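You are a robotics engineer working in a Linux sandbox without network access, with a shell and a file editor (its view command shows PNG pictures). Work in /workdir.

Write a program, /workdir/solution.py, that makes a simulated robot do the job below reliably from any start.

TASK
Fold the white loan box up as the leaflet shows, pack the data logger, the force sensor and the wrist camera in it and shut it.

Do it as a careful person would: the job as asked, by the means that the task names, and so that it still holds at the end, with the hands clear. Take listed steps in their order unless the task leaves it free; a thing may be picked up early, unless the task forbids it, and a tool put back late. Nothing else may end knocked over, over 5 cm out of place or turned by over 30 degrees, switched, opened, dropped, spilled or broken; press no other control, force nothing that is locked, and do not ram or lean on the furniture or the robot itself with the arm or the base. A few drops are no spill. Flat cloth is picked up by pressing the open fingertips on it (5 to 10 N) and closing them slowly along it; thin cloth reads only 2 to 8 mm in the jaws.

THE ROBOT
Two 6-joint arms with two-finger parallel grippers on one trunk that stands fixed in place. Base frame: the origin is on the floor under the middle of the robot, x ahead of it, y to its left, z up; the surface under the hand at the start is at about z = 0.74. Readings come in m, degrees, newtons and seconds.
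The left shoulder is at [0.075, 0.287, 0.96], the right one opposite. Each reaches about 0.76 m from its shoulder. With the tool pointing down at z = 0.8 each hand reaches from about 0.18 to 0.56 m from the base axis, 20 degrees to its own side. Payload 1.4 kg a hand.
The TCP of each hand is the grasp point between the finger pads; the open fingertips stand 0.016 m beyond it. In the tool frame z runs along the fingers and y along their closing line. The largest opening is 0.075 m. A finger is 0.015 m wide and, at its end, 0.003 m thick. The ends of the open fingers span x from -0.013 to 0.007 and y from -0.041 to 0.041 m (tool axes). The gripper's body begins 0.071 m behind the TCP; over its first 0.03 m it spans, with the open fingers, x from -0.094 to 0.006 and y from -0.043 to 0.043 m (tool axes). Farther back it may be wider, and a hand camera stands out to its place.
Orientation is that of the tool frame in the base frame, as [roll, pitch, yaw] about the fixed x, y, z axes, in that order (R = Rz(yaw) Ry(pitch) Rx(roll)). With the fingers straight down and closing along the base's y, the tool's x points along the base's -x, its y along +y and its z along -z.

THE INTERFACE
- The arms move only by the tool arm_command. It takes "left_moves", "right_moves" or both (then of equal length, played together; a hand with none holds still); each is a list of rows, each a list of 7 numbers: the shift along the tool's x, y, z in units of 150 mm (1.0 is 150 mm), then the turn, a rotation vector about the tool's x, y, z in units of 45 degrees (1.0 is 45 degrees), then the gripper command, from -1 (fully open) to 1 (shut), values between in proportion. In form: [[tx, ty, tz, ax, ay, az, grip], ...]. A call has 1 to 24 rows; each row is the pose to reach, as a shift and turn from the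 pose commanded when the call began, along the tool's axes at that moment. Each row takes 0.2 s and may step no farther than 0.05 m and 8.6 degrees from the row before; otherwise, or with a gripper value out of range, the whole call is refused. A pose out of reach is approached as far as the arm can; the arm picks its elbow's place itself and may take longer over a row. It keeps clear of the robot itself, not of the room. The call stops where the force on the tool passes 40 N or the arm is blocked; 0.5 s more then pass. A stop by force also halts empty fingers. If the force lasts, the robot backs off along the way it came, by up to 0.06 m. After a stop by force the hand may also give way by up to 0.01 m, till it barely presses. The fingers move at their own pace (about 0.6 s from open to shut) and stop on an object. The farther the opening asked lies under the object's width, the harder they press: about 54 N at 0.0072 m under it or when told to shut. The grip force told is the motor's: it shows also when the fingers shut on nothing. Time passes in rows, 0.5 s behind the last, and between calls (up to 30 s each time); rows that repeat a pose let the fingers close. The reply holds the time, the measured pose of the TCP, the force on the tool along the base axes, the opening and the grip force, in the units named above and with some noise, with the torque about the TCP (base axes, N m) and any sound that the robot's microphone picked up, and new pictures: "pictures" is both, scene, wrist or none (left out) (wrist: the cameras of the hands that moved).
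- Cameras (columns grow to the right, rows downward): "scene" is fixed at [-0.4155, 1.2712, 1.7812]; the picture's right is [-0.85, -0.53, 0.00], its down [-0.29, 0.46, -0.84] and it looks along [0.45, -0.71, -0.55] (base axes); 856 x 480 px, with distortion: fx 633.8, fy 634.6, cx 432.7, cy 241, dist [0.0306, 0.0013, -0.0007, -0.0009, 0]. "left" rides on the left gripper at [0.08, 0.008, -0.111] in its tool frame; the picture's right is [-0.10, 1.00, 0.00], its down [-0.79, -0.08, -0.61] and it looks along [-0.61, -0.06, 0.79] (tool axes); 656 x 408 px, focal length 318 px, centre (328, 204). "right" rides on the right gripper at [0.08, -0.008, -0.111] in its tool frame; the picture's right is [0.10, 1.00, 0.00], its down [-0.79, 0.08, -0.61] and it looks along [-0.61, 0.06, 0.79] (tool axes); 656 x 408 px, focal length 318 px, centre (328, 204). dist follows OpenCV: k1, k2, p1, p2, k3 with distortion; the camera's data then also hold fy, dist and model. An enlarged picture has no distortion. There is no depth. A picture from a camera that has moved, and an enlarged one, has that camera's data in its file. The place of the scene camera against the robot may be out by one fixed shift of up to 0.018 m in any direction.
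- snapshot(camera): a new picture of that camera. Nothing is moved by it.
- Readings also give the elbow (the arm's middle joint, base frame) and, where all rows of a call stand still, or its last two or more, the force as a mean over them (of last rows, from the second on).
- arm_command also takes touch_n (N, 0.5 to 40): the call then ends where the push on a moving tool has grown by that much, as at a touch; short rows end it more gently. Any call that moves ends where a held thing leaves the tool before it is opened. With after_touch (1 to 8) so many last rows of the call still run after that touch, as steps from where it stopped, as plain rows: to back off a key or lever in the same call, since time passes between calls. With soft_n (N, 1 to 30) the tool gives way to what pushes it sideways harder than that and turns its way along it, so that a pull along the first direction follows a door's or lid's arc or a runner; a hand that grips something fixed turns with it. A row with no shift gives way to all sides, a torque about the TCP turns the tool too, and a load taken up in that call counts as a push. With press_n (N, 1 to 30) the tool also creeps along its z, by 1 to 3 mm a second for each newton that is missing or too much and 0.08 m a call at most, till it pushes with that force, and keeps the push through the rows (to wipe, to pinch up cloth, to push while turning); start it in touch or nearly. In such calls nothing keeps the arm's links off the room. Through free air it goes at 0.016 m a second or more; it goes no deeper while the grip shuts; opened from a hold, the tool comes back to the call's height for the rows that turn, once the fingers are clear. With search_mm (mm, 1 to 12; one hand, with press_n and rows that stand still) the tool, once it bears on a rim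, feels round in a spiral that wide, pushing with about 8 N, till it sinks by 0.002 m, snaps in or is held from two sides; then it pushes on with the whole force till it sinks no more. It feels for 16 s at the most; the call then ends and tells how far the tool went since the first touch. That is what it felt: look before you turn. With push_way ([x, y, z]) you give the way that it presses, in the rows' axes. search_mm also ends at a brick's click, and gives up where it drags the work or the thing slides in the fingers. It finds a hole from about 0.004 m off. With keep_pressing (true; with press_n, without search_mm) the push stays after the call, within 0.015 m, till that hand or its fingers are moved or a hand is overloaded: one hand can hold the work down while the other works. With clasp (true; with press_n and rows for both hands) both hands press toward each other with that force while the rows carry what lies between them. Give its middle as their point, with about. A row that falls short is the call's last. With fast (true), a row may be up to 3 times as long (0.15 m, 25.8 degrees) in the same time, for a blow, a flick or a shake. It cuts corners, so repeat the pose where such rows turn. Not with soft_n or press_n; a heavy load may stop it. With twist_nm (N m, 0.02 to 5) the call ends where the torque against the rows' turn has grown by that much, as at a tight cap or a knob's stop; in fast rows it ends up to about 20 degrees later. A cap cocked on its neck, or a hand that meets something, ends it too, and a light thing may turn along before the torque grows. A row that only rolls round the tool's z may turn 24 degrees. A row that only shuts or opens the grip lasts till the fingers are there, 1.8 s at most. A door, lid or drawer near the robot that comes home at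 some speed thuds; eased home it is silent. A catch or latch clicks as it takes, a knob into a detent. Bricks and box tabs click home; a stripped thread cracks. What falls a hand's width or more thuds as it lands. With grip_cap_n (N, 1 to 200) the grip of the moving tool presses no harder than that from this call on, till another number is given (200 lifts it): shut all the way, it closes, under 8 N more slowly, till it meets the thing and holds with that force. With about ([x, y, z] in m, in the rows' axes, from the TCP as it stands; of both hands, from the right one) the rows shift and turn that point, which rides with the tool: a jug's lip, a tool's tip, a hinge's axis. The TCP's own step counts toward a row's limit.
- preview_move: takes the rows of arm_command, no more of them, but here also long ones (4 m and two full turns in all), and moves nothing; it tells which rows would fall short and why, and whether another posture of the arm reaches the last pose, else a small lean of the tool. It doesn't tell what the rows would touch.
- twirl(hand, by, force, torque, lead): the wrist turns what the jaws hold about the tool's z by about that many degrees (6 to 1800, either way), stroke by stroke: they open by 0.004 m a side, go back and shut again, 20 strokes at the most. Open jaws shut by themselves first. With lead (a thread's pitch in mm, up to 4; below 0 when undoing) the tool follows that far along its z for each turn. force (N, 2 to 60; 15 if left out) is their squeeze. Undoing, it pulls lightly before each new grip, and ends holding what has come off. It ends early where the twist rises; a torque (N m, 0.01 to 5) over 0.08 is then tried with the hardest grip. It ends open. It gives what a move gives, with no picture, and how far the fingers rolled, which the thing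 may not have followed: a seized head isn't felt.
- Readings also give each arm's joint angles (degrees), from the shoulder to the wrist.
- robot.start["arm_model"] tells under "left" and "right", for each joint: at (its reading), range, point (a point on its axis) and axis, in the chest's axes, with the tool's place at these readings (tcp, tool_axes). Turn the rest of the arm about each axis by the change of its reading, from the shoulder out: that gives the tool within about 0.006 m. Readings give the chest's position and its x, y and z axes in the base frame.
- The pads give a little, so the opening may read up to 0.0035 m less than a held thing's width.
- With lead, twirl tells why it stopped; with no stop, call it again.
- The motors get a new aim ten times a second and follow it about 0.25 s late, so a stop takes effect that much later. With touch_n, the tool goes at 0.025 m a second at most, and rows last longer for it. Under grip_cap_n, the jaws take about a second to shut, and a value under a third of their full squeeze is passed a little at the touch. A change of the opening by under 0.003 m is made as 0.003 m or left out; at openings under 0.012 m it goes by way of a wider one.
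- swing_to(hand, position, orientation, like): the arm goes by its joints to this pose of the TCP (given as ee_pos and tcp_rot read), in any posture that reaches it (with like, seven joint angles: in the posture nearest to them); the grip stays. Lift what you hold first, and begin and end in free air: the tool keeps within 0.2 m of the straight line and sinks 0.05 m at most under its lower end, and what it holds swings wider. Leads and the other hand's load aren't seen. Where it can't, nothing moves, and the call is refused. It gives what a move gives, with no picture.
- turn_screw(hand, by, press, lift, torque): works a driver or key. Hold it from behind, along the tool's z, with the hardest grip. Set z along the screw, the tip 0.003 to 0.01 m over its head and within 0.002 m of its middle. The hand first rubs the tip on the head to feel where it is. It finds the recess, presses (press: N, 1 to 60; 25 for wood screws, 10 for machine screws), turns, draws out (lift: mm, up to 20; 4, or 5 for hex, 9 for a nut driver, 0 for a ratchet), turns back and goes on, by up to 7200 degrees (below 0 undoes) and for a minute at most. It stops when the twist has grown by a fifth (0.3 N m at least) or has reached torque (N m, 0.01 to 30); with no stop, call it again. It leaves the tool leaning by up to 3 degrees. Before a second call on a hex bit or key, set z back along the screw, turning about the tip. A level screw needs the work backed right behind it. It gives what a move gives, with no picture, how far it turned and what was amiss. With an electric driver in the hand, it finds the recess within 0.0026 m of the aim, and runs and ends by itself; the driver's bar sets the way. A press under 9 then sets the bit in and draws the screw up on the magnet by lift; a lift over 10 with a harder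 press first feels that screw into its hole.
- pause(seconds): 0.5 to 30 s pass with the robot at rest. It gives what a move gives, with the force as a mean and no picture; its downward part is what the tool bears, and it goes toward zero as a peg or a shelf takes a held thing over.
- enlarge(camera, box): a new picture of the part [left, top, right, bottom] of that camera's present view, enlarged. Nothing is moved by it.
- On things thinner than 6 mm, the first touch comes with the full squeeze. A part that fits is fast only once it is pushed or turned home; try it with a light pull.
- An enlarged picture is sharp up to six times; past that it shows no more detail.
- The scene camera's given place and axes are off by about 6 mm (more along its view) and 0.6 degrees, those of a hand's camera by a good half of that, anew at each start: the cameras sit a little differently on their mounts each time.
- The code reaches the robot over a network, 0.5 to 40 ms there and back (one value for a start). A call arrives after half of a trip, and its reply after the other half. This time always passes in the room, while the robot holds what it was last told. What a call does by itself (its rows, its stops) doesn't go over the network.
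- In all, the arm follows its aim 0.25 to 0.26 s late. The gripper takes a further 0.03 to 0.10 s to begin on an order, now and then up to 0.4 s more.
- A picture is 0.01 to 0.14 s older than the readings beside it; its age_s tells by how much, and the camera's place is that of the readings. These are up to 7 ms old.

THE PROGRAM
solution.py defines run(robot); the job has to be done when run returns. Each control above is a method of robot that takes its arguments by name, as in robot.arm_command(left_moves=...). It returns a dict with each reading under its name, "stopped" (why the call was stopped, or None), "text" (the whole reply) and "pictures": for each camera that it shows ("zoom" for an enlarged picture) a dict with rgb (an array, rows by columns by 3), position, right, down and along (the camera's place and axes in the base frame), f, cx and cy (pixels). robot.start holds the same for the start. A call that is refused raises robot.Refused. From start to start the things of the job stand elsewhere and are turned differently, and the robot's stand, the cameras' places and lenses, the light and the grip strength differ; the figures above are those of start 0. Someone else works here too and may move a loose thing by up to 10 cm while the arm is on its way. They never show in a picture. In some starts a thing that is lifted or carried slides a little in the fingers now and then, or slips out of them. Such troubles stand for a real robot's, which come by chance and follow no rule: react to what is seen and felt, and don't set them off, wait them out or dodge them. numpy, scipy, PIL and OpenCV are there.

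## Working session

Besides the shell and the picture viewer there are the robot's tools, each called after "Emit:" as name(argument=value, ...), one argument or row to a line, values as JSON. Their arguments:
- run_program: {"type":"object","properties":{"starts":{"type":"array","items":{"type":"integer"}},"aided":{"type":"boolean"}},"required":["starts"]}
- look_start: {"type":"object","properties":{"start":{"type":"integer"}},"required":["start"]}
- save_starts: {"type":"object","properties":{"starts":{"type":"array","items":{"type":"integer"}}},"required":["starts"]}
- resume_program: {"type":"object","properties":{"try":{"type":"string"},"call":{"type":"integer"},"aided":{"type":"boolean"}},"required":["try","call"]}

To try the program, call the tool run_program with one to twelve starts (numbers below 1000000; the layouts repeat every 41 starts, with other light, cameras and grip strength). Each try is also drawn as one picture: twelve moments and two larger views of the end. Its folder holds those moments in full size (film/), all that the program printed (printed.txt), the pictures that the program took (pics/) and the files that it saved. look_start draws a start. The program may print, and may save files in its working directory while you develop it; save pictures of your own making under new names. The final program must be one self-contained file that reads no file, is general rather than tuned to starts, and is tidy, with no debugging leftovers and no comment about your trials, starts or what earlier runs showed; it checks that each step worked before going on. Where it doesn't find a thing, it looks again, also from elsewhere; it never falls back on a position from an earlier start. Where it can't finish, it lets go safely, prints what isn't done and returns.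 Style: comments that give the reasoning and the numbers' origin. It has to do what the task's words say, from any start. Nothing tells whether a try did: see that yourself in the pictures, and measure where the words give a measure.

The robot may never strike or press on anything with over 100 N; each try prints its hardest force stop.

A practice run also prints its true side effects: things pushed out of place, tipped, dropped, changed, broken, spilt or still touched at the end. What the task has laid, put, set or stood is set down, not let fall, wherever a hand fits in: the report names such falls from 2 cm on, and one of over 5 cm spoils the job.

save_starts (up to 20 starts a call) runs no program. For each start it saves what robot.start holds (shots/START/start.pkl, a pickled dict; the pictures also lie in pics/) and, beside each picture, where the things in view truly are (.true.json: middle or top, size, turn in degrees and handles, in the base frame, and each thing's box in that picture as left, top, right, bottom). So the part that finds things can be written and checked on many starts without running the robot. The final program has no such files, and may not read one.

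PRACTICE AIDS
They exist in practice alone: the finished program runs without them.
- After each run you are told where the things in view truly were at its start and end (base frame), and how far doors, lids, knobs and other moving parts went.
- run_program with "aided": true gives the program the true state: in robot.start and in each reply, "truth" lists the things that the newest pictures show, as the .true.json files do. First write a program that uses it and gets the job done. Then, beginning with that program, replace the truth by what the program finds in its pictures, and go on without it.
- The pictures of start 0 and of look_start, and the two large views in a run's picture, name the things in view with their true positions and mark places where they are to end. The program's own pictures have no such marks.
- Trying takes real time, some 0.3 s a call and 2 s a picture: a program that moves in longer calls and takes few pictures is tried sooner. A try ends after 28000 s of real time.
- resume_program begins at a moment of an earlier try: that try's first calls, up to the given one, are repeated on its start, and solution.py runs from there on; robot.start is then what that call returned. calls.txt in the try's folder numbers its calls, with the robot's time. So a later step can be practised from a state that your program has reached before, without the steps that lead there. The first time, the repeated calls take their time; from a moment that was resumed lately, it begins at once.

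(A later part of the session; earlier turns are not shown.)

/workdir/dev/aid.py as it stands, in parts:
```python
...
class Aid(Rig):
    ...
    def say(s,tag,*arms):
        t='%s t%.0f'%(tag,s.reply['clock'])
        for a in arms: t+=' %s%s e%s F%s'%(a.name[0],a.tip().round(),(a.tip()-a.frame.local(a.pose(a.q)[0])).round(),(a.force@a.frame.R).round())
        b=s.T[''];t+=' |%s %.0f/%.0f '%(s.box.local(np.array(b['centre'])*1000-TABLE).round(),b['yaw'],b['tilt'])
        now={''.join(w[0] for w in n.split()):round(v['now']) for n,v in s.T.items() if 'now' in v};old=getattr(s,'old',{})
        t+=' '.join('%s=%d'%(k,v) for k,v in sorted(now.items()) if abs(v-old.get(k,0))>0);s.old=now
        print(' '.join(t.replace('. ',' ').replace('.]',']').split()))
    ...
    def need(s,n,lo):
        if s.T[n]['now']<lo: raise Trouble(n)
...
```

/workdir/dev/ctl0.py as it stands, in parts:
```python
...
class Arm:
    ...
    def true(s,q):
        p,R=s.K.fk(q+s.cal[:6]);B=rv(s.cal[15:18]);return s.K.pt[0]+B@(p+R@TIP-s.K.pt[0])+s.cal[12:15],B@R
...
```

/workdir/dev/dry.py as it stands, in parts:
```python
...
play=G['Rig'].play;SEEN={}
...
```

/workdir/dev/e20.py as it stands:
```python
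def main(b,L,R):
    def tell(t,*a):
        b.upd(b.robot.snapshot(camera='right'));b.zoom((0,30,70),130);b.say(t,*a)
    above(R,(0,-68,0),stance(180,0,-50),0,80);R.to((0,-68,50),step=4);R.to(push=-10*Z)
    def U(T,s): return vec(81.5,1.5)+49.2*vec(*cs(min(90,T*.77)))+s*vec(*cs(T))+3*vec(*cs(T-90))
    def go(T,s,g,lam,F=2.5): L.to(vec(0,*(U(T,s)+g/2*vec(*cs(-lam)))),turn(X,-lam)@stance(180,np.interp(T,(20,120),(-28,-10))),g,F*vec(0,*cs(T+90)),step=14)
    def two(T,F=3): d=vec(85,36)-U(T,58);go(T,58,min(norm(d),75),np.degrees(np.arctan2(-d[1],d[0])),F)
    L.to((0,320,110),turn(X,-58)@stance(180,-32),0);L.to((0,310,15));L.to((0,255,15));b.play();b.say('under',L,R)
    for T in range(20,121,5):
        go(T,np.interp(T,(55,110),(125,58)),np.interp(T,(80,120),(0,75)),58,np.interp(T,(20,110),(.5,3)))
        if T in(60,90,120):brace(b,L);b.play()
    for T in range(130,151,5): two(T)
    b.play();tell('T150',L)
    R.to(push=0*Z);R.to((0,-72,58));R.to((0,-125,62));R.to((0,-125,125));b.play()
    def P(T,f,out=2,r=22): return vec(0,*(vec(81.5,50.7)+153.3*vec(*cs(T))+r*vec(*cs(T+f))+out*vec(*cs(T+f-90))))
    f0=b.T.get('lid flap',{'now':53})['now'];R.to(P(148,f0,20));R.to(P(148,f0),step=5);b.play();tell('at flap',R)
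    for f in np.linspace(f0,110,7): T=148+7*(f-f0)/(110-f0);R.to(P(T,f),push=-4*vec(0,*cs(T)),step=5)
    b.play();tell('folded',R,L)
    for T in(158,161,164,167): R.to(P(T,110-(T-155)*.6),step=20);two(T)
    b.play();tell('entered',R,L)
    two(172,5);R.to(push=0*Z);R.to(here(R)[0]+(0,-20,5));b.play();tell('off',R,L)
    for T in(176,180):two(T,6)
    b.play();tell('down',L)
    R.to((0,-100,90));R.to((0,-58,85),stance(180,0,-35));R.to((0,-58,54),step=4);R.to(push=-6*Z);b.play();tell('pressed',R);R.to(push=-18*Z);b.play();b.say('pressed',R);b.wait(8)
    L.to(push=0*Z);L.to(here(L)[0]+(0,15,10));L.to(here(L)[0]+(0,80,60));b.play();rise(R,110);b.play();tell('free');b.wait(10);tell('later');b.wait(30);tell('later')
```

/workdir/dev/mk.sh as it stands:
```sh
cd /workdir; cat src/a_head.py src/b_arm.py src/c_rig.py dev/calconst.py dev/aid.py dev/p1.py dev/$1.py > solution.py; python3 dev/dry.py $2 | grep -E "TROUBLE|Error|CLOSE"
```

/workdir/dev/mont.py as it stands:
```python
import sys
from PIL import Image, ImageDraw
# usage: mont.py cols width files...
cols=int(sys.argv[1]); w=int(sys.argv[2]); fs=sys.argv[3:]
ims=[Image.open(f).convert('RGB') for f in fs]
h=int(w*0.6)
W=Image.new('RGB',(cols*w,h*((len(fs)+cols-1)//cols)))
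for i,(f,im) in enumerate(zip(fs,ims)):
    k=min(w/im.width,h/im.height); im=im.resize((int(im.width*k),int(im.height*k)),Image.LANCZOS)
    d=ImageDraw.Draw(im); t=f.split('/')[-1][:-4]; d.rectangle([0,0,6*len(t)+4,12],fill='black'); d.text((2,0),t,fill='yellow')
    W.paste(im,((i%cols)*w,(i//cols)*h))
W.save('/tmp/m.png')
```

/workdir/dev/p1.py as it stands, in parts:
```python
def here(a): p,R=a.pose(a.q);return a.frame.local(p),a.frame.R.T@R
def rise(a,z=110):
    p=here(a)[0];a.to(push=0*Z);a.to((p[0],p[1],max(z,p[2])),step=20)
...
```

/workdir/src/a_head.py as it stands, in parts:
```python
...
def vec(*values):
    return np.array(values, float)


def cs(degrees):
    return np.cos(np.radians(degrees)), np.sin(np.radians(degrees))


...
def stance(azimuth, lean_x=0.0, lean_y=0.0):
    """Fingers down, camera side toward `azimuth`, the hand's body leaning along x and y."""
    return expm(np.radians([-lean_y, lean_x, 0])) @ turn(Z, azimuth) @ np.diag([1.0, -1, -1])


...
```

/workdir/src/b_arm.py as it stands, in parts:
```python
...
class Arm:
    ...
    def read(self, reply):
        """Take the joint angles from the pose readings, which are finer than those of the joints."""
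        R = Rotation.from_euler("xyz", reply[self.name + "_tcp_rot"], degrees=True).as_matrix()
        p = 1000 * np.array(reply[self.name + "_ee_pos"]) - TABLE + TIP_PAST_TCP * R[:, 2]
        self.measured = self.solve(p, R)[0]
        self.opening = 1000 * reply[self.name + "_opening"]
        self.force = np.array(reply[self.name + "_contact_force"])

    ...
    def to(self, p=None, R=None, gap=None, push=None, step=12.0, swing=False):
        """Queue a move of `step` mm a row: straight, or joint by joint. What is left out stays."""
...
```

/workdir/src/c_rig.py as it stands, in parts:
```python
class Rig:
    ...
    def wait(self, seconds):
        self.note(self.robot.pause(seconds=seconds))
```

Emit:
resume_program(
  try="056_start23",
  call=226,
  aided=true,
)

```text
start 23: the program ran to its end; ended at 643 s after 41 calls; force stops 0; side effects: loan box flap is still touched; picture: runs/058_start23/film.png
truly, at the start (base frame, m): white loan box middle [0.402, 0.118, 0.741], turned 7.0 degrees; data logger middle [0.292, -0.13, 0.75], turned -66.0 degrees; white loan box inside top [0.402, 0.12, 0.743], turned 7.0 degrees; force sensor middle [0.478, -0.267, 0.75], turned 37.0 degrees; wrist camera middle [0.465, -0.187, 0.75], turned -157.0 degrees; white loan box inner wall middle [0.421, -0.042, 0.741], turned to 0.0 degrees (shut 90.0, open 0.0); white loan box left side middle [0.292, 0.105, 0.741], turned to 0.0 degrees (shut 90.0, open 0.0); white loan box wall top middle [0.418, -0.015, 0.741], turned to -0.0 degrees (shut 90.0, open 0.0); white loan box left front ear middle [0.304, -0.001, 0.741], turned to -0.0 degrees (shut 90.0, open 0.0); white loan box left back ear middle [0.28, 0.21, 0.741], turned to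 0.0 degrees (shut 90.0, open 0.0); white loan box front wall middle [0.415, 0.013, 0.741], turned to -0.0 degrees (shut 90.0, open 0.0); white loan box back wall middle [0.39, 0.224, 0.741], turned to -0.0 degrees (shut 90.0, open 0.0); white loan box left lid wing middle [0.278, 0.315, 0.741], turned to 0.0 degrees (shut 90.0, open 0.0); white loan box right front ear middle [0.525, 0.024, 0.741], turned to -0.0 degrees (shut 90.0, open 0.0); white loan box lid middle [0.378, 0.324, 0.741], turned to 0.0 degrees (shut 90.0, open 0.0); white loan box right side middle [0.513, 0.131, 0.741], turned to 0.0 degrees (shut 90.0, open 0.0)
truly, at the end (base frame, m): white loan box middle [0.378, 0.056, 0.741], turned 0.0 degrees; data logger middle [0.332, 0.083, 0.753], turned -179.0 degrees; white loan box inside top [0.378, 0.058, 0.743], turned 0.0 degrees; force sensor middle [0.409, 0.044, 0.753], turned 3.0 degrees; wrist camera middle [0.328, 0.025, 0.753], turned -179.0 degrees; white loan box lid flap middle [0.378, -0.016, 0.859], turned to -4.7 degrees (shut 90.0, open 0.0); white loan box wall top middle [0.378, -0.022, 0.791], turned to 80.8 degrees (shut 90.0, open 0.0); white loan box lid middle [0.378, 0.072, 0.82], turned to 72.3 degrees (shut 90.0, open 0.0); white loan box inner wall middle [0.378, -0.018, 0.767], turned to 98.3 degrees (shut 90.0, open 0.0); white loan box front wall middle [0.378, -0.025, 0.766], turned to 89.5 degrees (shut 90.0, open 0.0); white loan box right lid wing middle [0.461, 0.062, 0.804], turned to 87.4 degrees (shut 90.0, open 0.0); white loan box left lid wing middle [0.295, 0.061, 0.804], turned to 87.4 degrees (shut 90.0, open 0.0); white loan box back wall middle [0.377, 0.14, 0.766], turned to 84.9 degrees (shut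 90.0, open 0.0); white loan box right back ear middle [0.437, 0.135, 0.766], turned to 89.2 degrees (shut 90.0, open 0.0); white loan box left back ear middle [0.318, 0.135, 0.766], turned to 89.2 degrees (shut 90.0, open 0.0); white loan box right side middle [0.465, 0.057, 0.766], turned to 89.3 degrees (shut 90.0, open 0.0)
truly, parts that move: white loan box inner wall turns from 90 (shut) to 0 (open) degrees: 0 at the start, 0 to 98.6 on the way, 98.3 at the end; white loan box left side turns from 90 (shut) to 0 (open) degrees: 0 at the start, 0 to 89.3 on the way, 89.3 at the end; white loan box wall top turns from 90 (shut) to 0 (open) degrees: -0 at the start, -0 to 80.8 on the way, 80.8 at the end; white loan box left front ear turns from 90 (shut) to 0 (open) degrees: -0 at the start, -0 to -0 on the way, -0 at the end; white loan box left back ear turns from 90 (shut) to 0 (open) degrees: 0 at the start, 0 to 90 on the way, 89.2 at the end; white loan box front wall turns from 90 (shut) to 0 (open) degrees: -0 at the start, -0 to 89.8 on the way, 89.5 at the end; white loan box back wall turns from 90 (shut) to 0 (open) degrees: -0 at the start, -0 to 90.5 on the way, 84.9 at the end; white loan box left lid wing turns from 90 (shut) to 0 (open) degrees: 0 at the start, 0 to 87.8 on the way, 87.4 at the end
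  !! ['2.37 times; it has an f, cx and cy of its own']
under t559 l[ -5 253 13] e[-5 -2 -2] F[ 1 2 -2] r[ -2 -70 47] e[-2 -2 -3] F[ 1 -1 12] |[0 0 1] 0/0 bw=17 fw=90 iw=99 l=6 lbe=84 lf=53 llw=86 ls=89 rbe=82 rlw=86 rs=89 wt=80
T150 t569 l[-4 57 59] e[-4 -2 -1] F[-1 1 1] |[0 0 1] 0/0 bw=90 l=57 lbe=90 llw=87 rbe=90 rlw=87
at flap t575 r[ -1 -70 125] e[-1 -0 -1] F[2 0 2] |[ 0 -1 1] 0/0 l=58
folded t578 r[ -3 -60 95] e[-3 1 1] F[-1 -2 3] l[-3 60 55] e[-3 1 -4] F[-1 1 -2] |[0 0 1] 0/0 bw=84 l=70 lbe=89 lf=89 rbe=89
entered t580 r[ -4 -70 60] e[-4 0 -3] F[ 1 -3 2] l[-2 58 51] e[-2 3 -0] F[-0 1 3] |[0 1 1] 0/0 bw=86 l=78 lf=87
off t582 r[ 2 -90 66] e[ 2 -0 -2] F[ 2 0 -1] l[-3 56 51] e[-3 1 3] F[-2 4 10] |[0 1 1] 0/0 bw=90 l=74 lbe=90 lf=93 rbe=90
down t583 l[-2 54 44] e[-2 -0 -1] F[-1 2 7] |[0 0 1] 0/0 l=85 lf=45 llw=88 rlw=88
pressed t587 r[ -3 -60 53] e[-3 -2 -1] F[-0 -1 8] |[0 0 1] 0/0 l=88 lf=12
pressed t588 r[ -6 -61 47] e[-6 -3 -7] F[ 1 2 17] |[0 0 1] 0/0 iw=98 l=90 lf=-42 wt=81
free t602 |[0 0 1] 0/0 bw=85 l=73 lbe=89 lf=-5 llw=87 rbe=89 rlw=87
later t612 |[0 0 1] 0/0
later t643 |[ 0 -1 1] 0/0 l=72
```

```bash
cd /workdir && python3 - <<'E'
s=open('dev/e20.py').read()
s=s[:s.index("    for f in np.linspace(f0,110,7)")].replace("out=2,r=22","out=2,r=26")+'''    for f in np.linspace(f0,125,7): T=148+7*(f-f0)/(125-f0);R.to(P(T,f),push=-4*vec(0,*cs(T)),step=5)
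    b.play();tell('folded',R,L)
    for T in(158,161,164,167,170): R.to(P(T,125-(T-155)*.3),step=20);two(T)
    b.play();tell('entered',R,L)
    two(172,5);b.play();R.to(push=0*Z);R.to(here(R)[0]+(0,-30,3),step=6);b.play();tell('off',R,L);b.need('lid flap',88)
    for T in(176,180):two(T,6)
    b.play();tell('down',L);b.need('lid flap',85)
    R.to((0,-100,90));R.to((0,-58,85),stance(180,0,-35));R.to((0,-58,54),step=4);R.to(push=-6*Z);b.play();tell('pressed',R);R.to(push=-18*Z);b.play();b.say('pressed',R);b.wait(8)
    L.to(push=0*Z);L.to(here(L)[0]+(0,15,10));L.to(here(L)[0]+(0,80,60));b.play();rise(R,80);R.to((0,-150,130));b.play();tell('free');b.wait(10);tell('later');b.wait(30);tell('later')
'''
open('dev/e20.py','w').write(s)
E
sh dev/mk.sh e20 378,57,0
```

```text
(no output)
```

Emit:
resume_program(
  try="056_start23",
  call=226,
  aided=true,
)

```text
start 23: the program ran to its end; ended at 647 s after 42 calls; force stops 0; side effects: none; picture: runs/059_start23/film.png
truly, at the start (base frame, m): white loan box middle [0.402, 0.118, 0.741], turned 7.0 degrees; data logger middle [0.292, -0.13, 0.75], turned -66.0 degrees; white loan box inside top [0.402, 0.12, 0.743], turned 7.0 degrees; force sensor middle [0.478, -0.267, 0.75], turned 37.0 degrees; wrist camera middle [0.465, -0.187, 0.75], turned -157.0 degrees; white loan box inner wall middle [0.421, -0.042, 0.741], turned to 0.0 degrees (shut 90.0, open 0.0); white loan box left side middle [0.292, 0.105, 0.741], turned to 0.0 degrees (shut 90.0, open 0.0); white loan box wall top middle [0.418, -0.015, 0.741], turned to -0.0 degrees (shut 90.0, open 0.0); white loan box left front ear middle [0.304, -0.001, 0.741], turned to -0.0 degrees (shut 90.0, open 0.0); white loan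 box left back ear middle [0.28, 0.21, 0.741], turned to 0.0 degrees (shut 90.0, open 0.0); white loan box front wall middle [0.415, 0.013, 0.741], turned to -0.0 degrees (shut 90.0, open 0.0); white loan box back wall middle [0.39, 0.224, 0.741], turned to -0.0 degrees (shut 90.0, open 0.0); white loan box left lid wing middle [0.278, 0.315, 0.741], turned to 0.0 degrees (shut 90.0, open 0.0); white loan box right front ear middle [0.525, 0.024, 0.741], turned to -0.0 degrees (shut 90.0, open 0.0); white loan box lid middle [0.378, 0.324, 0.741], turned to 0.0 degrees (shut 90.0, open 0.0); white loan box right side middle [0.513, 0.131, 0.741], turned to 0.0 degrees (shut 90.0, open 0.0)
truly, at the end (base frame, m): white loan box middle [0.377, 0.057, 0.741], turned 1.0 degrees; data logger middle [0.331, 0.083, 0.753], turned -179.0 degrees; white loan box inside top [0.377, 0.058, 0.743], turned 1.0 degrees; force sensor middle [0.408, 0.044, 0.753], turned 3.0 degrees; wrist camera middle [0.328, 0.024, 0.753], turned -179.0 degrees; white loan box wall top middle [0.378, -0.022, 0.791], turned to 80.5 degrees (shut 90.0, open 0.0); white loan box back wall middle [0.376, 0.139, 0.766], turned to 87.6 degrees (shut 90.0, open 0.0); white loan box front wall middle [0.378, -0.025, 0.766], turned to 89.5 degrees (shut 90.0, open 0.0); white loan box right back ear middle [0.435, 0.136, 0.766], turned to 89.6 degrees (shut 90.0, open 0.0); white loan box left back ear middle [0.317, 0.135, 0.766], turned to 89.5 degrees (shut 90.0, open 0.0); white loan box inner wall middle [0.378, -0.018, 0.767], turned to 98.6 degrees (shut 90.0, open 0.0); white loan box lid flap middle [0.378, -0.013, 0.764], turned to 84.9 degrees (shut 90.0, open 0.0); white loan box lid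 middle [0.377, 0.064, 0.787], turned to 94.9 degrees (shut 90.0, open 0.0); white loan box right lid wing middle [0.46, 0.062, 0.768], turned to 87.9 degrees (shut 90.0, open 0.0); white loan box left lid wing middle [0.294, 0.061, 0.768], turned to 87.9 degrees (shut 90.0, open 0.0); white loan box right side middle [0.464, 0.058, 0.766], turned to 89.7 degrees (shut 90.0, open 0.0)
truly, parts that move: white loan box inner wall turns from 90 (shut) to 0 (open) degrees: 0 at the start, 0 to 98.6 on the way, 98.6 at the end; white loan box left side turns from 90 (shut) to 0 (open) degrees: 0 at the start, 0 to 89.7 on the way, 89.7 at the end; white loan box wall top turns from 90 (shut) to 0 (open) degrees: -0 at the start, -0 to 80.5 on the way, 80.5 at the end; white loan box left front ear turns from 90 (shut) to 0 (open) degrees: -0 at the start, -0 to -0 on the way, -0 at the end; white loan box left back ear turns from 90 (shut) to 0 (open) degrees: 0 at the start, 0 to 90.9 on the way, 89.5 at the end; white loan box front wall turns from 90 (shut) to 0 (open) degrees: -0 at the start, -0 to 89.8 on the way, 89.5 at the end; white loan box back wall turns from 90 (shut) to 0 (open) degrees: -0 at the start, -0 to 90.5 on the way, 87.6 at the end; white loan box left lid wing turns from 90 (shut) to 0 (open) degrees: 0 at the start, 0 to 87.9 on the way, 87.9 at the end
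  !! ['2.37 times; it has an f, cx and cy of its own']
under t559 l[ -5 253 13] e[-5 -2 -2] F[ 1 2 -2] r[ -2 -70 47] e[-2 -2 -3] F[ 1 -1 12] |[0 0 1] 0/0 bw=17 fw=90 iw=99 l=6 lbe=84 lf=53 llw=86 ls=89 rbe=82 rlw=86 rs=89 wt=80
T150 t569 l[-4 57 59] e[-4 -2 -1] F[-1 1 1] |[0 0 1] 0/0 bw=90 l=57 lbe=90 llw=87 rbe=90 rlw=87
at flap t575 r[ -1 -74 122] e[-1 -0 -2] F[2 0 2] |[ 0 -1 1] 0/0 l=58
folded t578 r[ -4 -56 86] e[-4 -1 -4] F[-3 -3 1] l[-3 60 55] e[-3 1 -4] F[-1 2 -1] |[0 0 1] 0/0 bw=84 l=69 lbe=89 lf=104 rbe=89
entered t580 r[ -6 -62 48] e[-6 0 -4] F[ 1 -2 2] l[-2 56 48] e[-2 1 -2] F[-1 -0 2] |[0 0 1] 0/0 bw=86 l=82 lf=106
off t583 r[ -0 -92 53] e[-0 0 -2] F[ 2 0 -1] l[-3 56 44] e[-3 2 -5] F[-1 2 3] |[-1 0 1] 1/0 bw=87 l=86 lf=91 llw=88
down t584 l[-3 55 40] e[-3 1 -4] F[-1 1 4] |[-1 0 1] 1/0 bw=88 l=92 lbe=91 lf=88 rbe=91 rlw=88
pressed t588 r[ -4 -62 43] e[ -4 -4 -11] F[ 0 -0 7] |[-1 0 1] 1/0 bw=89 l=94 lf=86 ls=90
pressed t590 r[ -6 -63 40] e[ -6 -5 -14] F[ 2 2 18] |[-1 0 1] 1/0 bw=88
free t605 |[-1 0 1] 1/0 l=95 lbe=90 lf=85 rbe=90 rs=90
later t616 |[-1 0 1] 1/0
later t646 |[-1 0 1] 1/0
```

```bash
cd /workdir && d=runs/059_start23; python3 dev/mont.py 2 560 $(ls $d/pics/*.png | sed -n '1,2p') $(ls $d/pics/*.png | tail -2)
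```

```text
(no output)
```

View /tmp/m.png

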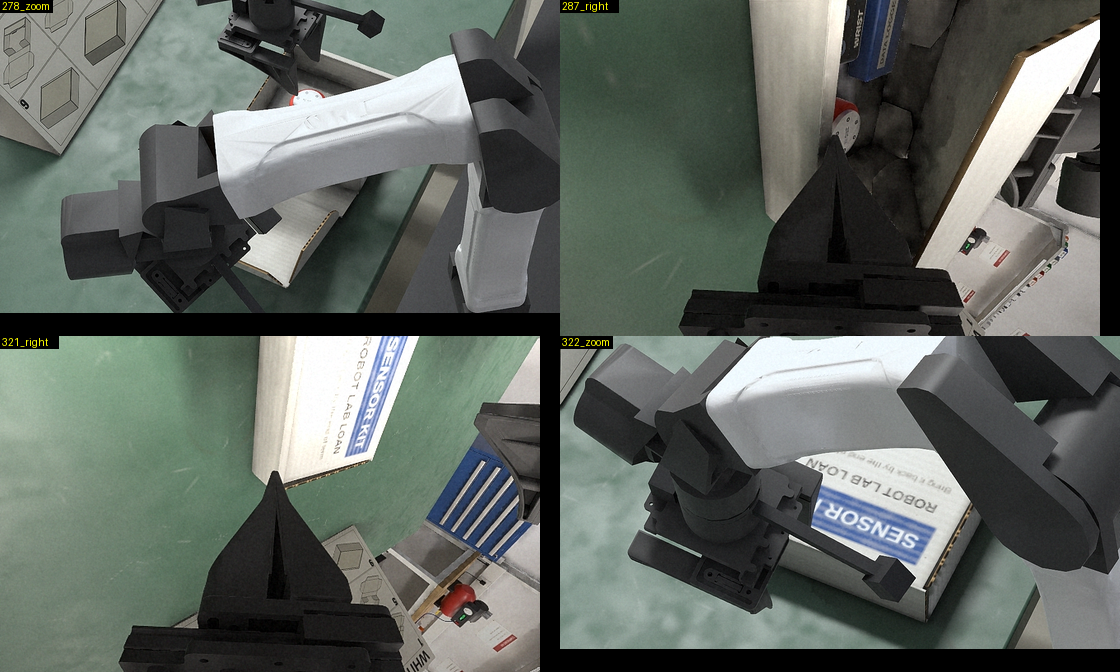

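```bash
cd /workdir && cat dev/plan_view.py; cat dev/cal2.py dev/cal1.py; sed -n 14,60p dev/vis0.py; python3 - <<'E'
import pickle,json
L=pickle.load(open('/workdir/dev/lay.pkl','rb'));print(type(L),len(L));print(L[0] if isinstance(L,list) else list(L.items())[0])
import glob
f=glob.glob('/workdir/shots/0/pics/*scene*.true.json')[0];t=json.load(open(f));print([x for x in (t if isinstance(t,list) else t['things']) if 'white loan' not in x['name']])
E
```

```text
import json,glob,pickle,numpy as np,cv2
T=pickle.load(open('dev/trueposes.pkl','rb'))
exec(open('dev/kin.py').read());exec(open('dev/vis0.py').read())
tiles=[];LAY=[]
S=200
for i in range(41):
    d={}
    for f in glob.glob('shots/%d/**/*.true.json'%i,recursive=True):
        j=json.load(open(f));j=j if isinstance(j,list) else j.get('things',j)
        for t in j: d[t['name']]=t
    LAY.append(d)
    c=pickle.load(open('shots/%d/start.pkl'%i,'rb'))['pictures']['scene']
    p,R,K=camof(c)
    Y,X=np.meshgrid(.75-np.arange(int(1.3*S))/S,.95-np.arange(int(.9*S))/S)
    uv=proj(p,R,K,np.stack([X,Y,0*X+.74],-1)).astype('f4')
    im=cv2.remap(np.ascontiguousarray(c['rgb'][...,::-1]),uv[...,0],uv[...,1],cv2.INTER_LINEAR)
    px=lambda P:np.int32(np.c_[(.75-P[:,1])*S,(.95-P[:,0])*S])
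    def box(t,col):
        a=np.radians(t['yaw']);B=np.array([[np.cos(a),-np.sin(a)],[np.sin(a),np.cos(a)]])
        cv2.polylines(im,[px(np.array([(1,1),(1,-1),(-1,-1),(-1,1)])*np.array(t['size'][:2])/2@B.T+t['centre'][:2])],True,col)
    for n,col in(('leaflet',(0,255,255)),('data logger',(255,0,0)),('force sensor',(0,0,255)),('wrist camera',(255,0,255))):
        if n in d: box(d[n],col)
    for y in(-.3,.3):cv2.circle(im,tuple(int(v) for v in px(np.array([[.06,y]]))[0]),3,(0,128,255),-1)
    cv2.circle(im,tuple(int(v) for v in px(np.array([[.35,0]]))[0]),2,(0,0,255),-1)
    cv2.putText(im,str(i),(2,12),0,.45,(0,255,255));tiles.append(im)
pickle.dump(LAY,open('dev/lay.pkl','wb'))
tiles.append(0*im)
cv2.imwrite('/tmp/m.png',np.vstack([np.hstack(tiles[r*6:r*6+6]) for r in range(7)]))
import sys,pickle,glob
exec(open('/workdir/dev/kin.py').read())
from scipy.optimize import least_squares
np.set_printoptions(precision=2,suppress=True,linewidth=200)
D=pickle.load(open('/workdir/dev/cal1.pkl','rb'))
for o in D[23,'right'][1][:8]:
    f=o['fit'];Q=f[1]@o['R'].T;print('tcp',(f[0]+Q@(o['tp']-o['p'])-o['tp'])*1000,'rot',np.degrees(logR(Q)),np.degrees(o['q']).round())
def grav(K,q):
    p,R,J,P=K.fk(q,True);A=J[3:].T
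    ms=[(1,(P[1]+P[2])/2,1.3),(2,(P[2]+P[3])/2,.9),(3,P[4],.45),(4,P[5],.38),(5,p+R@[-.044,0,-.095],.7)]
    return np.array([sum(A[j]@np.cross(c-P[j],[0,0,-9.81*m]) for i,c,m in ms if i>=j) for j in range(6)])
for key,(m,O) in D.items():
    O=[o for o in O if o['fit'][2]>60]
    if not O: continue
    K=Kin(m)
    for o in O:
        o['q']=K.ik(o['tp'],o['tR'],o['q']);o['g']=grav(K,o['q']);o['s']=np.sign(o['qc']-o['q'])
        C=np.linalg.inv(o['fit'][4])*1.0+np.diag([.0003**2]*3+[.001**2]*3);o['L']=np.linalg.cholesky(np.linalg.inv(C)).T
    def res(x,raw=False):
        r=[]
        for o in O:
            p,R=K.fk(o['q']+x[:6]+x[18:24]*o['g']+x[24:30]*o['s']+x[30:36]*np.tanh(o['g']/.05)+x[36:42]*(o['q']-K.q0))
            B=rv(x[15:18]);p=K.pt[0]+B@(p-K.pt[0])+x[12:15];R=B@R
            cp=p+R@(o['tR'].T@(o['p']-o['tp'])+x[6:9]);cR=R@rv(x[9:12])@o['tR'].T@o['R']
            e=np.r_[cp-o['fit'][0],logR(cR@o['fit'][1].T)]
            r.append(np.r_[(e[:3]+np.cross(e[3:],p-cp))*1000,np.degrees(e[3:])] if raw else o['L']@e)
        return np.array(r) if raw else np.r_[np.ravel(r),x/sig]
    print(key,len(O))
    for name,on in(('off',[]),('base',[12]),('sag',[18]),('dir',[24]),('play',[30]),('gain',[36]),('sag+play',[18,30]),('all',[12,18,24,30,36])):
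        sig=np.full(42,1e-7);sig[:6]=.05;sig[6:9]=.004;sig[9:12]=.008
        for k in on:sig[k:k+6]=.01
        s=least_squares(res,np.zeros(42),x_scale=sig,loss='soft_l1',max_nfev=12)
        print('  ',name,round(s.cost),np.median(np.abs(res(s.x,True)),0))
        if name in('all',):
            x=s.x;print('     off',np.degrees(x[:6]),'cam',x[6:9]*1000,np.degrees(x[9:12]),'base',x[12:15]*1000,np.degrees(x[15:18]));print('     sag',np.degrees(x[18:24]),'dir',np.degrees(x[24:30]),'play',np.degrees(x[30:36]),'gain%',x[36:]*100)
    print('   dead',np.degrees(np.median([np.abs(o['qc']-o['q']) for o in O],0)),'mean',np.degrees(np.mean([o['qc']-o['q'] for o in O],0)))
import sys,pickle,glob
for f in('kin','vis0'): exec(open(f'/workdir/dev/{f}.py').read())
np.set_printoptions(precision=1,suppress=True,linewidth=200)
poses=pickle.load(open('/workdir/dev/trueposes.pkl','rb'));D={}
for s in(24,23,4):
    d=f'/workdir/runs/006_start{s}';L=pickle.load(open(d+'/log.pkl','rb'))
    for h in('left','right'):
        K=Kin(L[0][1]['arm_model'][h]);fs=sorted(glob.glob(f'{d}/pics/*_{h}.png'))[1:];out=[]
        for f,(t,r,c) in zip(fs,[l for l in L[1:] if h in l[1]['pictures']]):
            p,R,KK=camof(r['pictures'][h]);o=fit_flat(cv2.imread(f)[...,::-1],p,R,KK,*poses[s])
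            if o is None: continue
            Q=o[1]@R.T;tp=np.array(r[h+'_ee_pos']);q=np.radians(r[h+'_joint angles'])[J6];qc=K.ik(*c[h],q)
            out.append(dict(q=q,qc=qc,p=p,R=R,fit=o,tp=tp,tR=Rot.from_euler('xyz',r[h+'_tcp_rot'],degrees=True).as_matrix(),F=np.r_[r[h+'_contact_force'],r[h+'_ft_torque']]))
            if s==24 and h=='left':print(f[-13:-9],o[2],round(o[3],2),'cam',(o[0]-p)*1000,'tcp',(o[0]+Q@(tp-p)-tp)*1000,'rot',np.degrees(logR(Q)),np.degrees(q).round(),np.degrees(q-qc))
        D[s,h]=(L[0][1]['arm_model'][h],out)
pickle.dump(D,open('/workdir/dev/cal1.pkl','wb'))
                for sg in(1,-1): P.append([sg*p[0],p[1],.0028]);N.append([sg*d[1],-d[0],0])
    return np.array(P),np.array(N)
OP,ON=outline()
def camof(c):
    R=Rot.from_matrix(np.c_[c['right'],c['down'],c['along']]).as_matrix()
    return np.array(c['position'],float),R,(c['f'],c['cx']-.5,c['cy']-.5)
def proj(p,R,K,P):
    X=(P-p)@R; z=np.maximum(X[...,2:],1e-3)
    return K[0]*X[...,:2]/z+K[1:]
def samp(im,uv): return map_coordinates(im,[uv[...,1],uv[...,0]],order=1,mode='constant',cval=np.nan)
def fit_flat(rgb,p,R,K,o,yaw,coarse=True):
    B=rv([0,0,yaw]);P=OP@B.T+[o[0],o[1],.74];N=ON@B.T
    f=cv2.GaussianBlur(rgb.astype('f4'),(0,0),.8);red=f[...,0]
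    green=((f[...,1]>f[...,0]*1.12)&(f[...,1]>45)).astype('f4'); white=((f.min(2)>120)&(f.min(2)>.8*f.max(2))&(green==0)).astype('f4')
    if coarse:
        g=cv2.GaussianBlur(green,(0,0),2);w=cv2.GaussianBlur(white,(0,0),2);best=-1e9
        piv=p+R@[0,0,.137]
        for a in np.arange(-8,8.1,1.6):
          for b in np.arange(-8,8.1,1.6):
            for c in np.arange(-8,8.1,2):
                Q=rv(R@np.radians([a,b,c]));p1=piv+Q@(p-piv)
                i=proj(p1,Q@R,K,P-.006*N);e=proj(p1,Q@R,K,P+.008*N)
                s=np.nansum(samp(w,i)*samp(g,e))
                if s>best:best=s;bb=(p1,Q@R)
        p,R=bb
    for rng in(14,10,7,4,3,3):
        uv=proj(p,R,K,P);T=proj(p,R,K,P+.001*np.cross(N,[0,0,1]))-uv;n=np.c_[T[:,1],-T[:,0]];n/=np.linalg.norm(n,axis=1)[:,None]+1e-12
        n*=np.sign(np.sum(n*(proj(p,R,K,P+.001*N)-uv),1))[:,None]
        t=np.arange(-rng-1,rng+1.1,.5);S=uv[:,None]+t[None,:,None]*n[:,None]
        G=np.nan_to_num((samp(red,S-n[:,None])-samp(red,S+n[:,None]))*samp(white,S-3*n[:,None])*np.maximum(samp(green,S+4*n[:,None]),samp(green,S+8*n[:,None])))
        k=G[:,1:-1].argmax(1)+1;r=np.arange(len(k));ok=G[r,k]>20
        d=t[k]+.25*(G[r,k+1]-G[r,k-1])/(2*G[r,k]-G[r,k-1]-G[r,k+1]+1e-6);tg=uv+n*d[:,None]
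        if ok.sum()<20: return None
        for it in range(4):
            def res(x): return np.sum((proj(p+x[:3],rv(x[3:])@R,K,P[ok])-tg[ok])*n[ok],1)
            e=res(np.zeros(6));J=np.array([(res(np.eye(6)[j]*1e-5)-e)/1e-5 for j in range(6)]).T
            w=1/(1+(e/(rng/5))**2);H=J.T@(J*w[:,None])+np.diag([1e3]*3+[50]*3)
            x=-np.linalg.solve(H,J.T@(w*e));p=p+x[:3];R=rv(x[3:])@R
    return p,R,(np.abs(e)<1).sum(),np.median(np.abs(e)),H
<class 'list'> 41
{'white loan box': {'name': 'white loan box', 'centre': [0.365, 0.086, 0.741], 'size': [0.173, 0.163, 0.003], 'yaw': -8.0, 'tilt': 0, 'foot_top_z': [0.74, 0.743], 'box': [244, 56, 405, 195]}, 'data logger': {'name': 'data logger', 'centre': [0.431, -0.354, 0.75], 'size': [0.072, 0.044, 0.02], 'yaw': 45.0, 'tilt': 0, 'foot_top_z': [0.74, 0.76], 'box': [0, 210, 47, 252]}, 'white loan box inside': {'name': 'white loan box inside', 'top': [0.365, 0.087, 0.743], 'size': [0.146, 0.126], 'yaw': -8.0}, 'force sensor': {'name': 'force sensor', 'centre': [0.475, -0.188, 0.75], 'size': [0.052, 0.052, 0.02], 'yaw': -117.0, 'tilt': 0, 'foot_top_z': [0.74, 0.76], 'box': [123, 217, 166, 250]}, 'wrist camera': {'name': 'wrist camera', 'centre': [0.233, -0.109, 0.75], 'size': [0.042, 0.042, 0.021], 'yaw': 72.0, 'tilt': 0, 'foot_top_z': [0.74, 0.761], 'box': [62, 10, 129, 69]}, 'white loan box left side': {'name': 'white loan box left side', 'centre': [0.255, 0.102, 0.741], 'moves': 'turns', 'axis': [0.14, 0.99, 0.0], 'pivot': [0.279, 0.098, 0.741], 'now': 0.0, 'shut_open': [90.0, 0.0], 'box': [239, 0, 411, 57]}, 'white loan box left front ear': {'name': 'white loan box left front ear', 'centre': [0.24, -0.005, 0.741], 'handles': [[0.246, -0.028, 0.741]], 'moves': 'turns', 'axis': [-0.99, 0.14, 0.0], 'pivot': [0.243, 0.025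, 0.741], 'now': -0.0, 'shut_open': [90.0, 0.0], 'box': [175, 1, 247, 54]}, 'white loan box left back ear': {'name': 'white loan box left back ear', 'centre': [0.271, 0.206, 0.741], 'handles': [[0.283, 0.226, 0.741]], 'moves': 'turns', 'axis': [0.99, -0.14, 0.0], 'pivot': [0.266, 0.179, 0.741], 'now': 0.0, 'shut_open': [90.0, 0.0], 'box': [403, 3, 466, 54]}, 'white loan box front wall': {'name': 'white loan box front wall', 'centre': [0.35, -0.019, 0.741], 'moves': 'turns', 'axis': [-0.99, 0.14, 0.0], 'pivot': [0.353, 0.005, 0.741], 'now': -0.0, 'shut_open': [90.0, 0.0], 'box': [193, 55, 264, 196]}, 'white loan box back wall': {'name': 'white loan box back wall', 'centre': [0.38, 0.191, 0.741], 'moves': 'turns', 'axis': [0.99, -0.14, 0.0], 'pivot': [0.377, 0.167, 0.741], 'now': -0.0, 'shut_open': [90.0, 0.0], 'box': [384, 56, 453, 191]}, 'white loan box wall top': {'name': 'white loan box wall top', 'centre': [0.346, -0.047, 0.741], 'moves': 'turns', 'axis': [-0.99, 0.14, 0.0], 'pivot': [0.346, -0.043, 0.741], 'now': -0.0, 'shut_open': [90.0, 0.0], 'box': [188, 60, 222, 181]}, 'white loan box inner wall': {'name': 'white loan box inner wall', 'centre': [0.342, -0.074, 0.741], 'handles': [[0.339, -0.09, 0.741]], 'moves': 'turns', 'axis': [-0.99, 0.14, 0.0], 'pivot': [0.345, -0.05, 0.741], 'now': 0.0, 'shut_open': [90.0, 0.0], 'box': [140, 60, 218, 194]}, 'white loan box right side': {'name': 'white loan box right side', 'centre': [0.475, 0.07, 0.741], 'moves': 'turns', 'axis': [-0.14, -0.99, 0.0], 'pivot': [0.451, 0.073, 0.741], 'now': 0.0, 'shut_open': [90.0, 0.0], 'box': [266, 191, 382, 221]}, 'white loan box left lid wing': {'name': 'white loan box left lid wing', 'centre': [0.296, 0.309, 0.741], 'handles': [[0.283, 0.322, 0.741]], 'moves': 'turns', 'axis': [0.14, 0.99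, 0.0], 'pivot': [0.314, 0.303, 0.741], 'now': 0.0, 'shut_open': [90.0, 0.0], 'box': [457, 17, 591, 62]}, 'white loan box right front ear': {'name': 'white loan box right front ear', 'centre': [0.459, -0.037, 0.741], 'handles': [[0.452, -0.058, 0.741]], 'moves': 'turns', 'axis': [-0.99, 0.14, 0.0], 'pivot': [0.464, -0.008, 0.741], 'now': -0.0, 'shut_open': [90.0, 0.0], 'box': [246, 195, 270, 221]}, 'white loan box lid': {'name': 'white loan box lid', 'centre': [0.395, 0.291, 0.741], 'moves': 'turns', 'axis': [0.99, -0.14, 0.0], 'pivot': [0.384, 0.215, 0.741], 'now': 0.0, 'shut_open': [90.0, 0.0], 'box': [428, 60, 591, 187]}}
[{'name': 'data logger', 'centre': [0.431, -0.354, 0.75], 'size': [0.072, 0.044, 0.02], 'yaw': 45.0, 'tilt': 0, 'foot_top_z': [0.74, 0.76]}, {'name': 'force sensor', 'centre': [0.475, -0.188, 0.75], 'size': [0.052, 0.052, 0.02], 'yaw': -117.0, 'tilt': 0, 'foot_top_z': [0.74, 0.76], 'box': [425, 211, 442, 224]}, {'name': 'wrist camera', 'centre': [0.233, -0.109, 0.75], 'size': [0.042, 0.042, 0.021], 'yaw': 72.0, 'tilt': 0, 'foot_top_z': [0.74, 0.761], 'box': [489, 245, 494, 253]}]
```

```bash
cd /workdir && python3 dev/plan_view.py && python3 - <<'E'
import pickle,numpy as np
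L=pickle.load(open('/workdir/dev/lay.pkl','rb'))
for i,d in enumerate(L):
    f=lambda n:('%4d %4d'%(d[n]['centre'][0]*1000,d[n]['centre'][1]*1000)+(' %4d'%d[n]['yaw'] if n in('white loan box','leaflet') else '')) if n in d else '   -    -'
    print('%2d'%i,'|'.join(f(n) for n in('white loan box','leaflet','data logger','force sensor','wrist camera')),[n for n in d if 'loan' not in n and n not in('leaflet','data logger','force sensor','wrist camera')] or '')
E
```

```text
 0  365   86   -8|   -    -| 431 -354| 475 -188| 233 -109 
 1  384   42   10|   -    -| 271 -183| 234  -91| 461 -238 
 2  373  348  -12|   -    -| 347   73| 468   44| 472  -83 
 3  526   44   28|   -    -| 763 -241| 640 -189| 544 -261 
 4  369   35    4|   -    -| 492 -329| 393 -226| 626 -217 
 5  465  242  -25|   -    -| 517  -22| 662  -59| 580 -136 
 6  425  177   41|   -    -| 309  -86| 409  -65| 447 -187 
 7  417  230   22|   -    -| 548  -26| 464 -225| 409  -51 
 8  507  116    6|   -    -| 607 -229| 408 -131| 518 -332 
 9  484   68   18|   -    -| 390 -378| 535 -212| 522 -326 
10  287   99   -9|   -    -| 437 -150| 328 -154| 406 -232 
11  490  206    6|   -    -| 663  -59| 263 -268| 435 -169 
12  437  106   33|   -    -| 402 -279| 655 -183| 501 -199 
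13  467   77  -30|   -    -| 575 -201| 459 -167| 487 -296 
14  368  145   -7|   -    -| 601 -116| 465 -204| 356 -151 
15  468  182   28|   -    -| 451 -239| 454  -39| 678 -127 
16  334  103   10|   -    -| 529 -105| 498 -236| 345 -191 
17  524  213   18|   -    -| 629  -33| 532 -195| 452   -2 
18  426  170   39|   -    -| 327 -103| 486 -186| 237 -160 
19  392  133  162|   -    -| 295 -381| 412 -360| 245 -225 
20  504   68   -4|   -    -| 484 -183| 481 -278| 361 -249 
21  385   76  -18|   -    -| 215 -181| 427 -227| 301 -227 
22  382  118  -22|   -    -| 468 -150| 577 -110| 368 -130 
23  402  118    7|   -    -| 292 -130| 478 -267| 465 -187 
24  386   74    7|   -    -| 372 -218| 615 -121| 385 -136 
25  433   86   -6|   -    -| 582 -123| 450 -206| 452 -338 
26  433  143   -3|   -    -| 599 -198| 573  -95| 354 -210 
27  489  203   17|   -    -| 568  -51| 378  -46| 681  -68 
28  519   81    6|   -    -| 543 -216| 746 -304| 467 -217 
29  411  115  -14|   -    -| 288 -161| 379 -184| 491 -223 
30  411  214   22|   -    -| 627 -164| 533 -114| 426 -144 
31  318  216   37| 630  190  -99| 331 -122| 238 -110| 442  -69 
32  390  340   -1|   -    -| 263  114| 392   62| 286    8 
33  300   40    2|   -    -| 534 -251| 429 -241| 329 -229 
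34  378   63    7|   -    -| 459 -249| 331 -225| 237  -79 
35  366  118   22|   -    -| 526 -301| 364 -276| 256 -261 
36  417  155  -10|   -    -| 532 -220| 535 -119| 375 -161 
37  424  140    4|   -    -| 428 -308| 465 -139| 592 -166 
38  295  141    7| 594  185  -87| 421 -122| 406 -245| 328 -134 
39  433   -9   18|   -    -| 310 -236| 537 -200| 451 -336 
40  299   63    8|   -    -| 494 -115| 294 -154| 423 -246 
```

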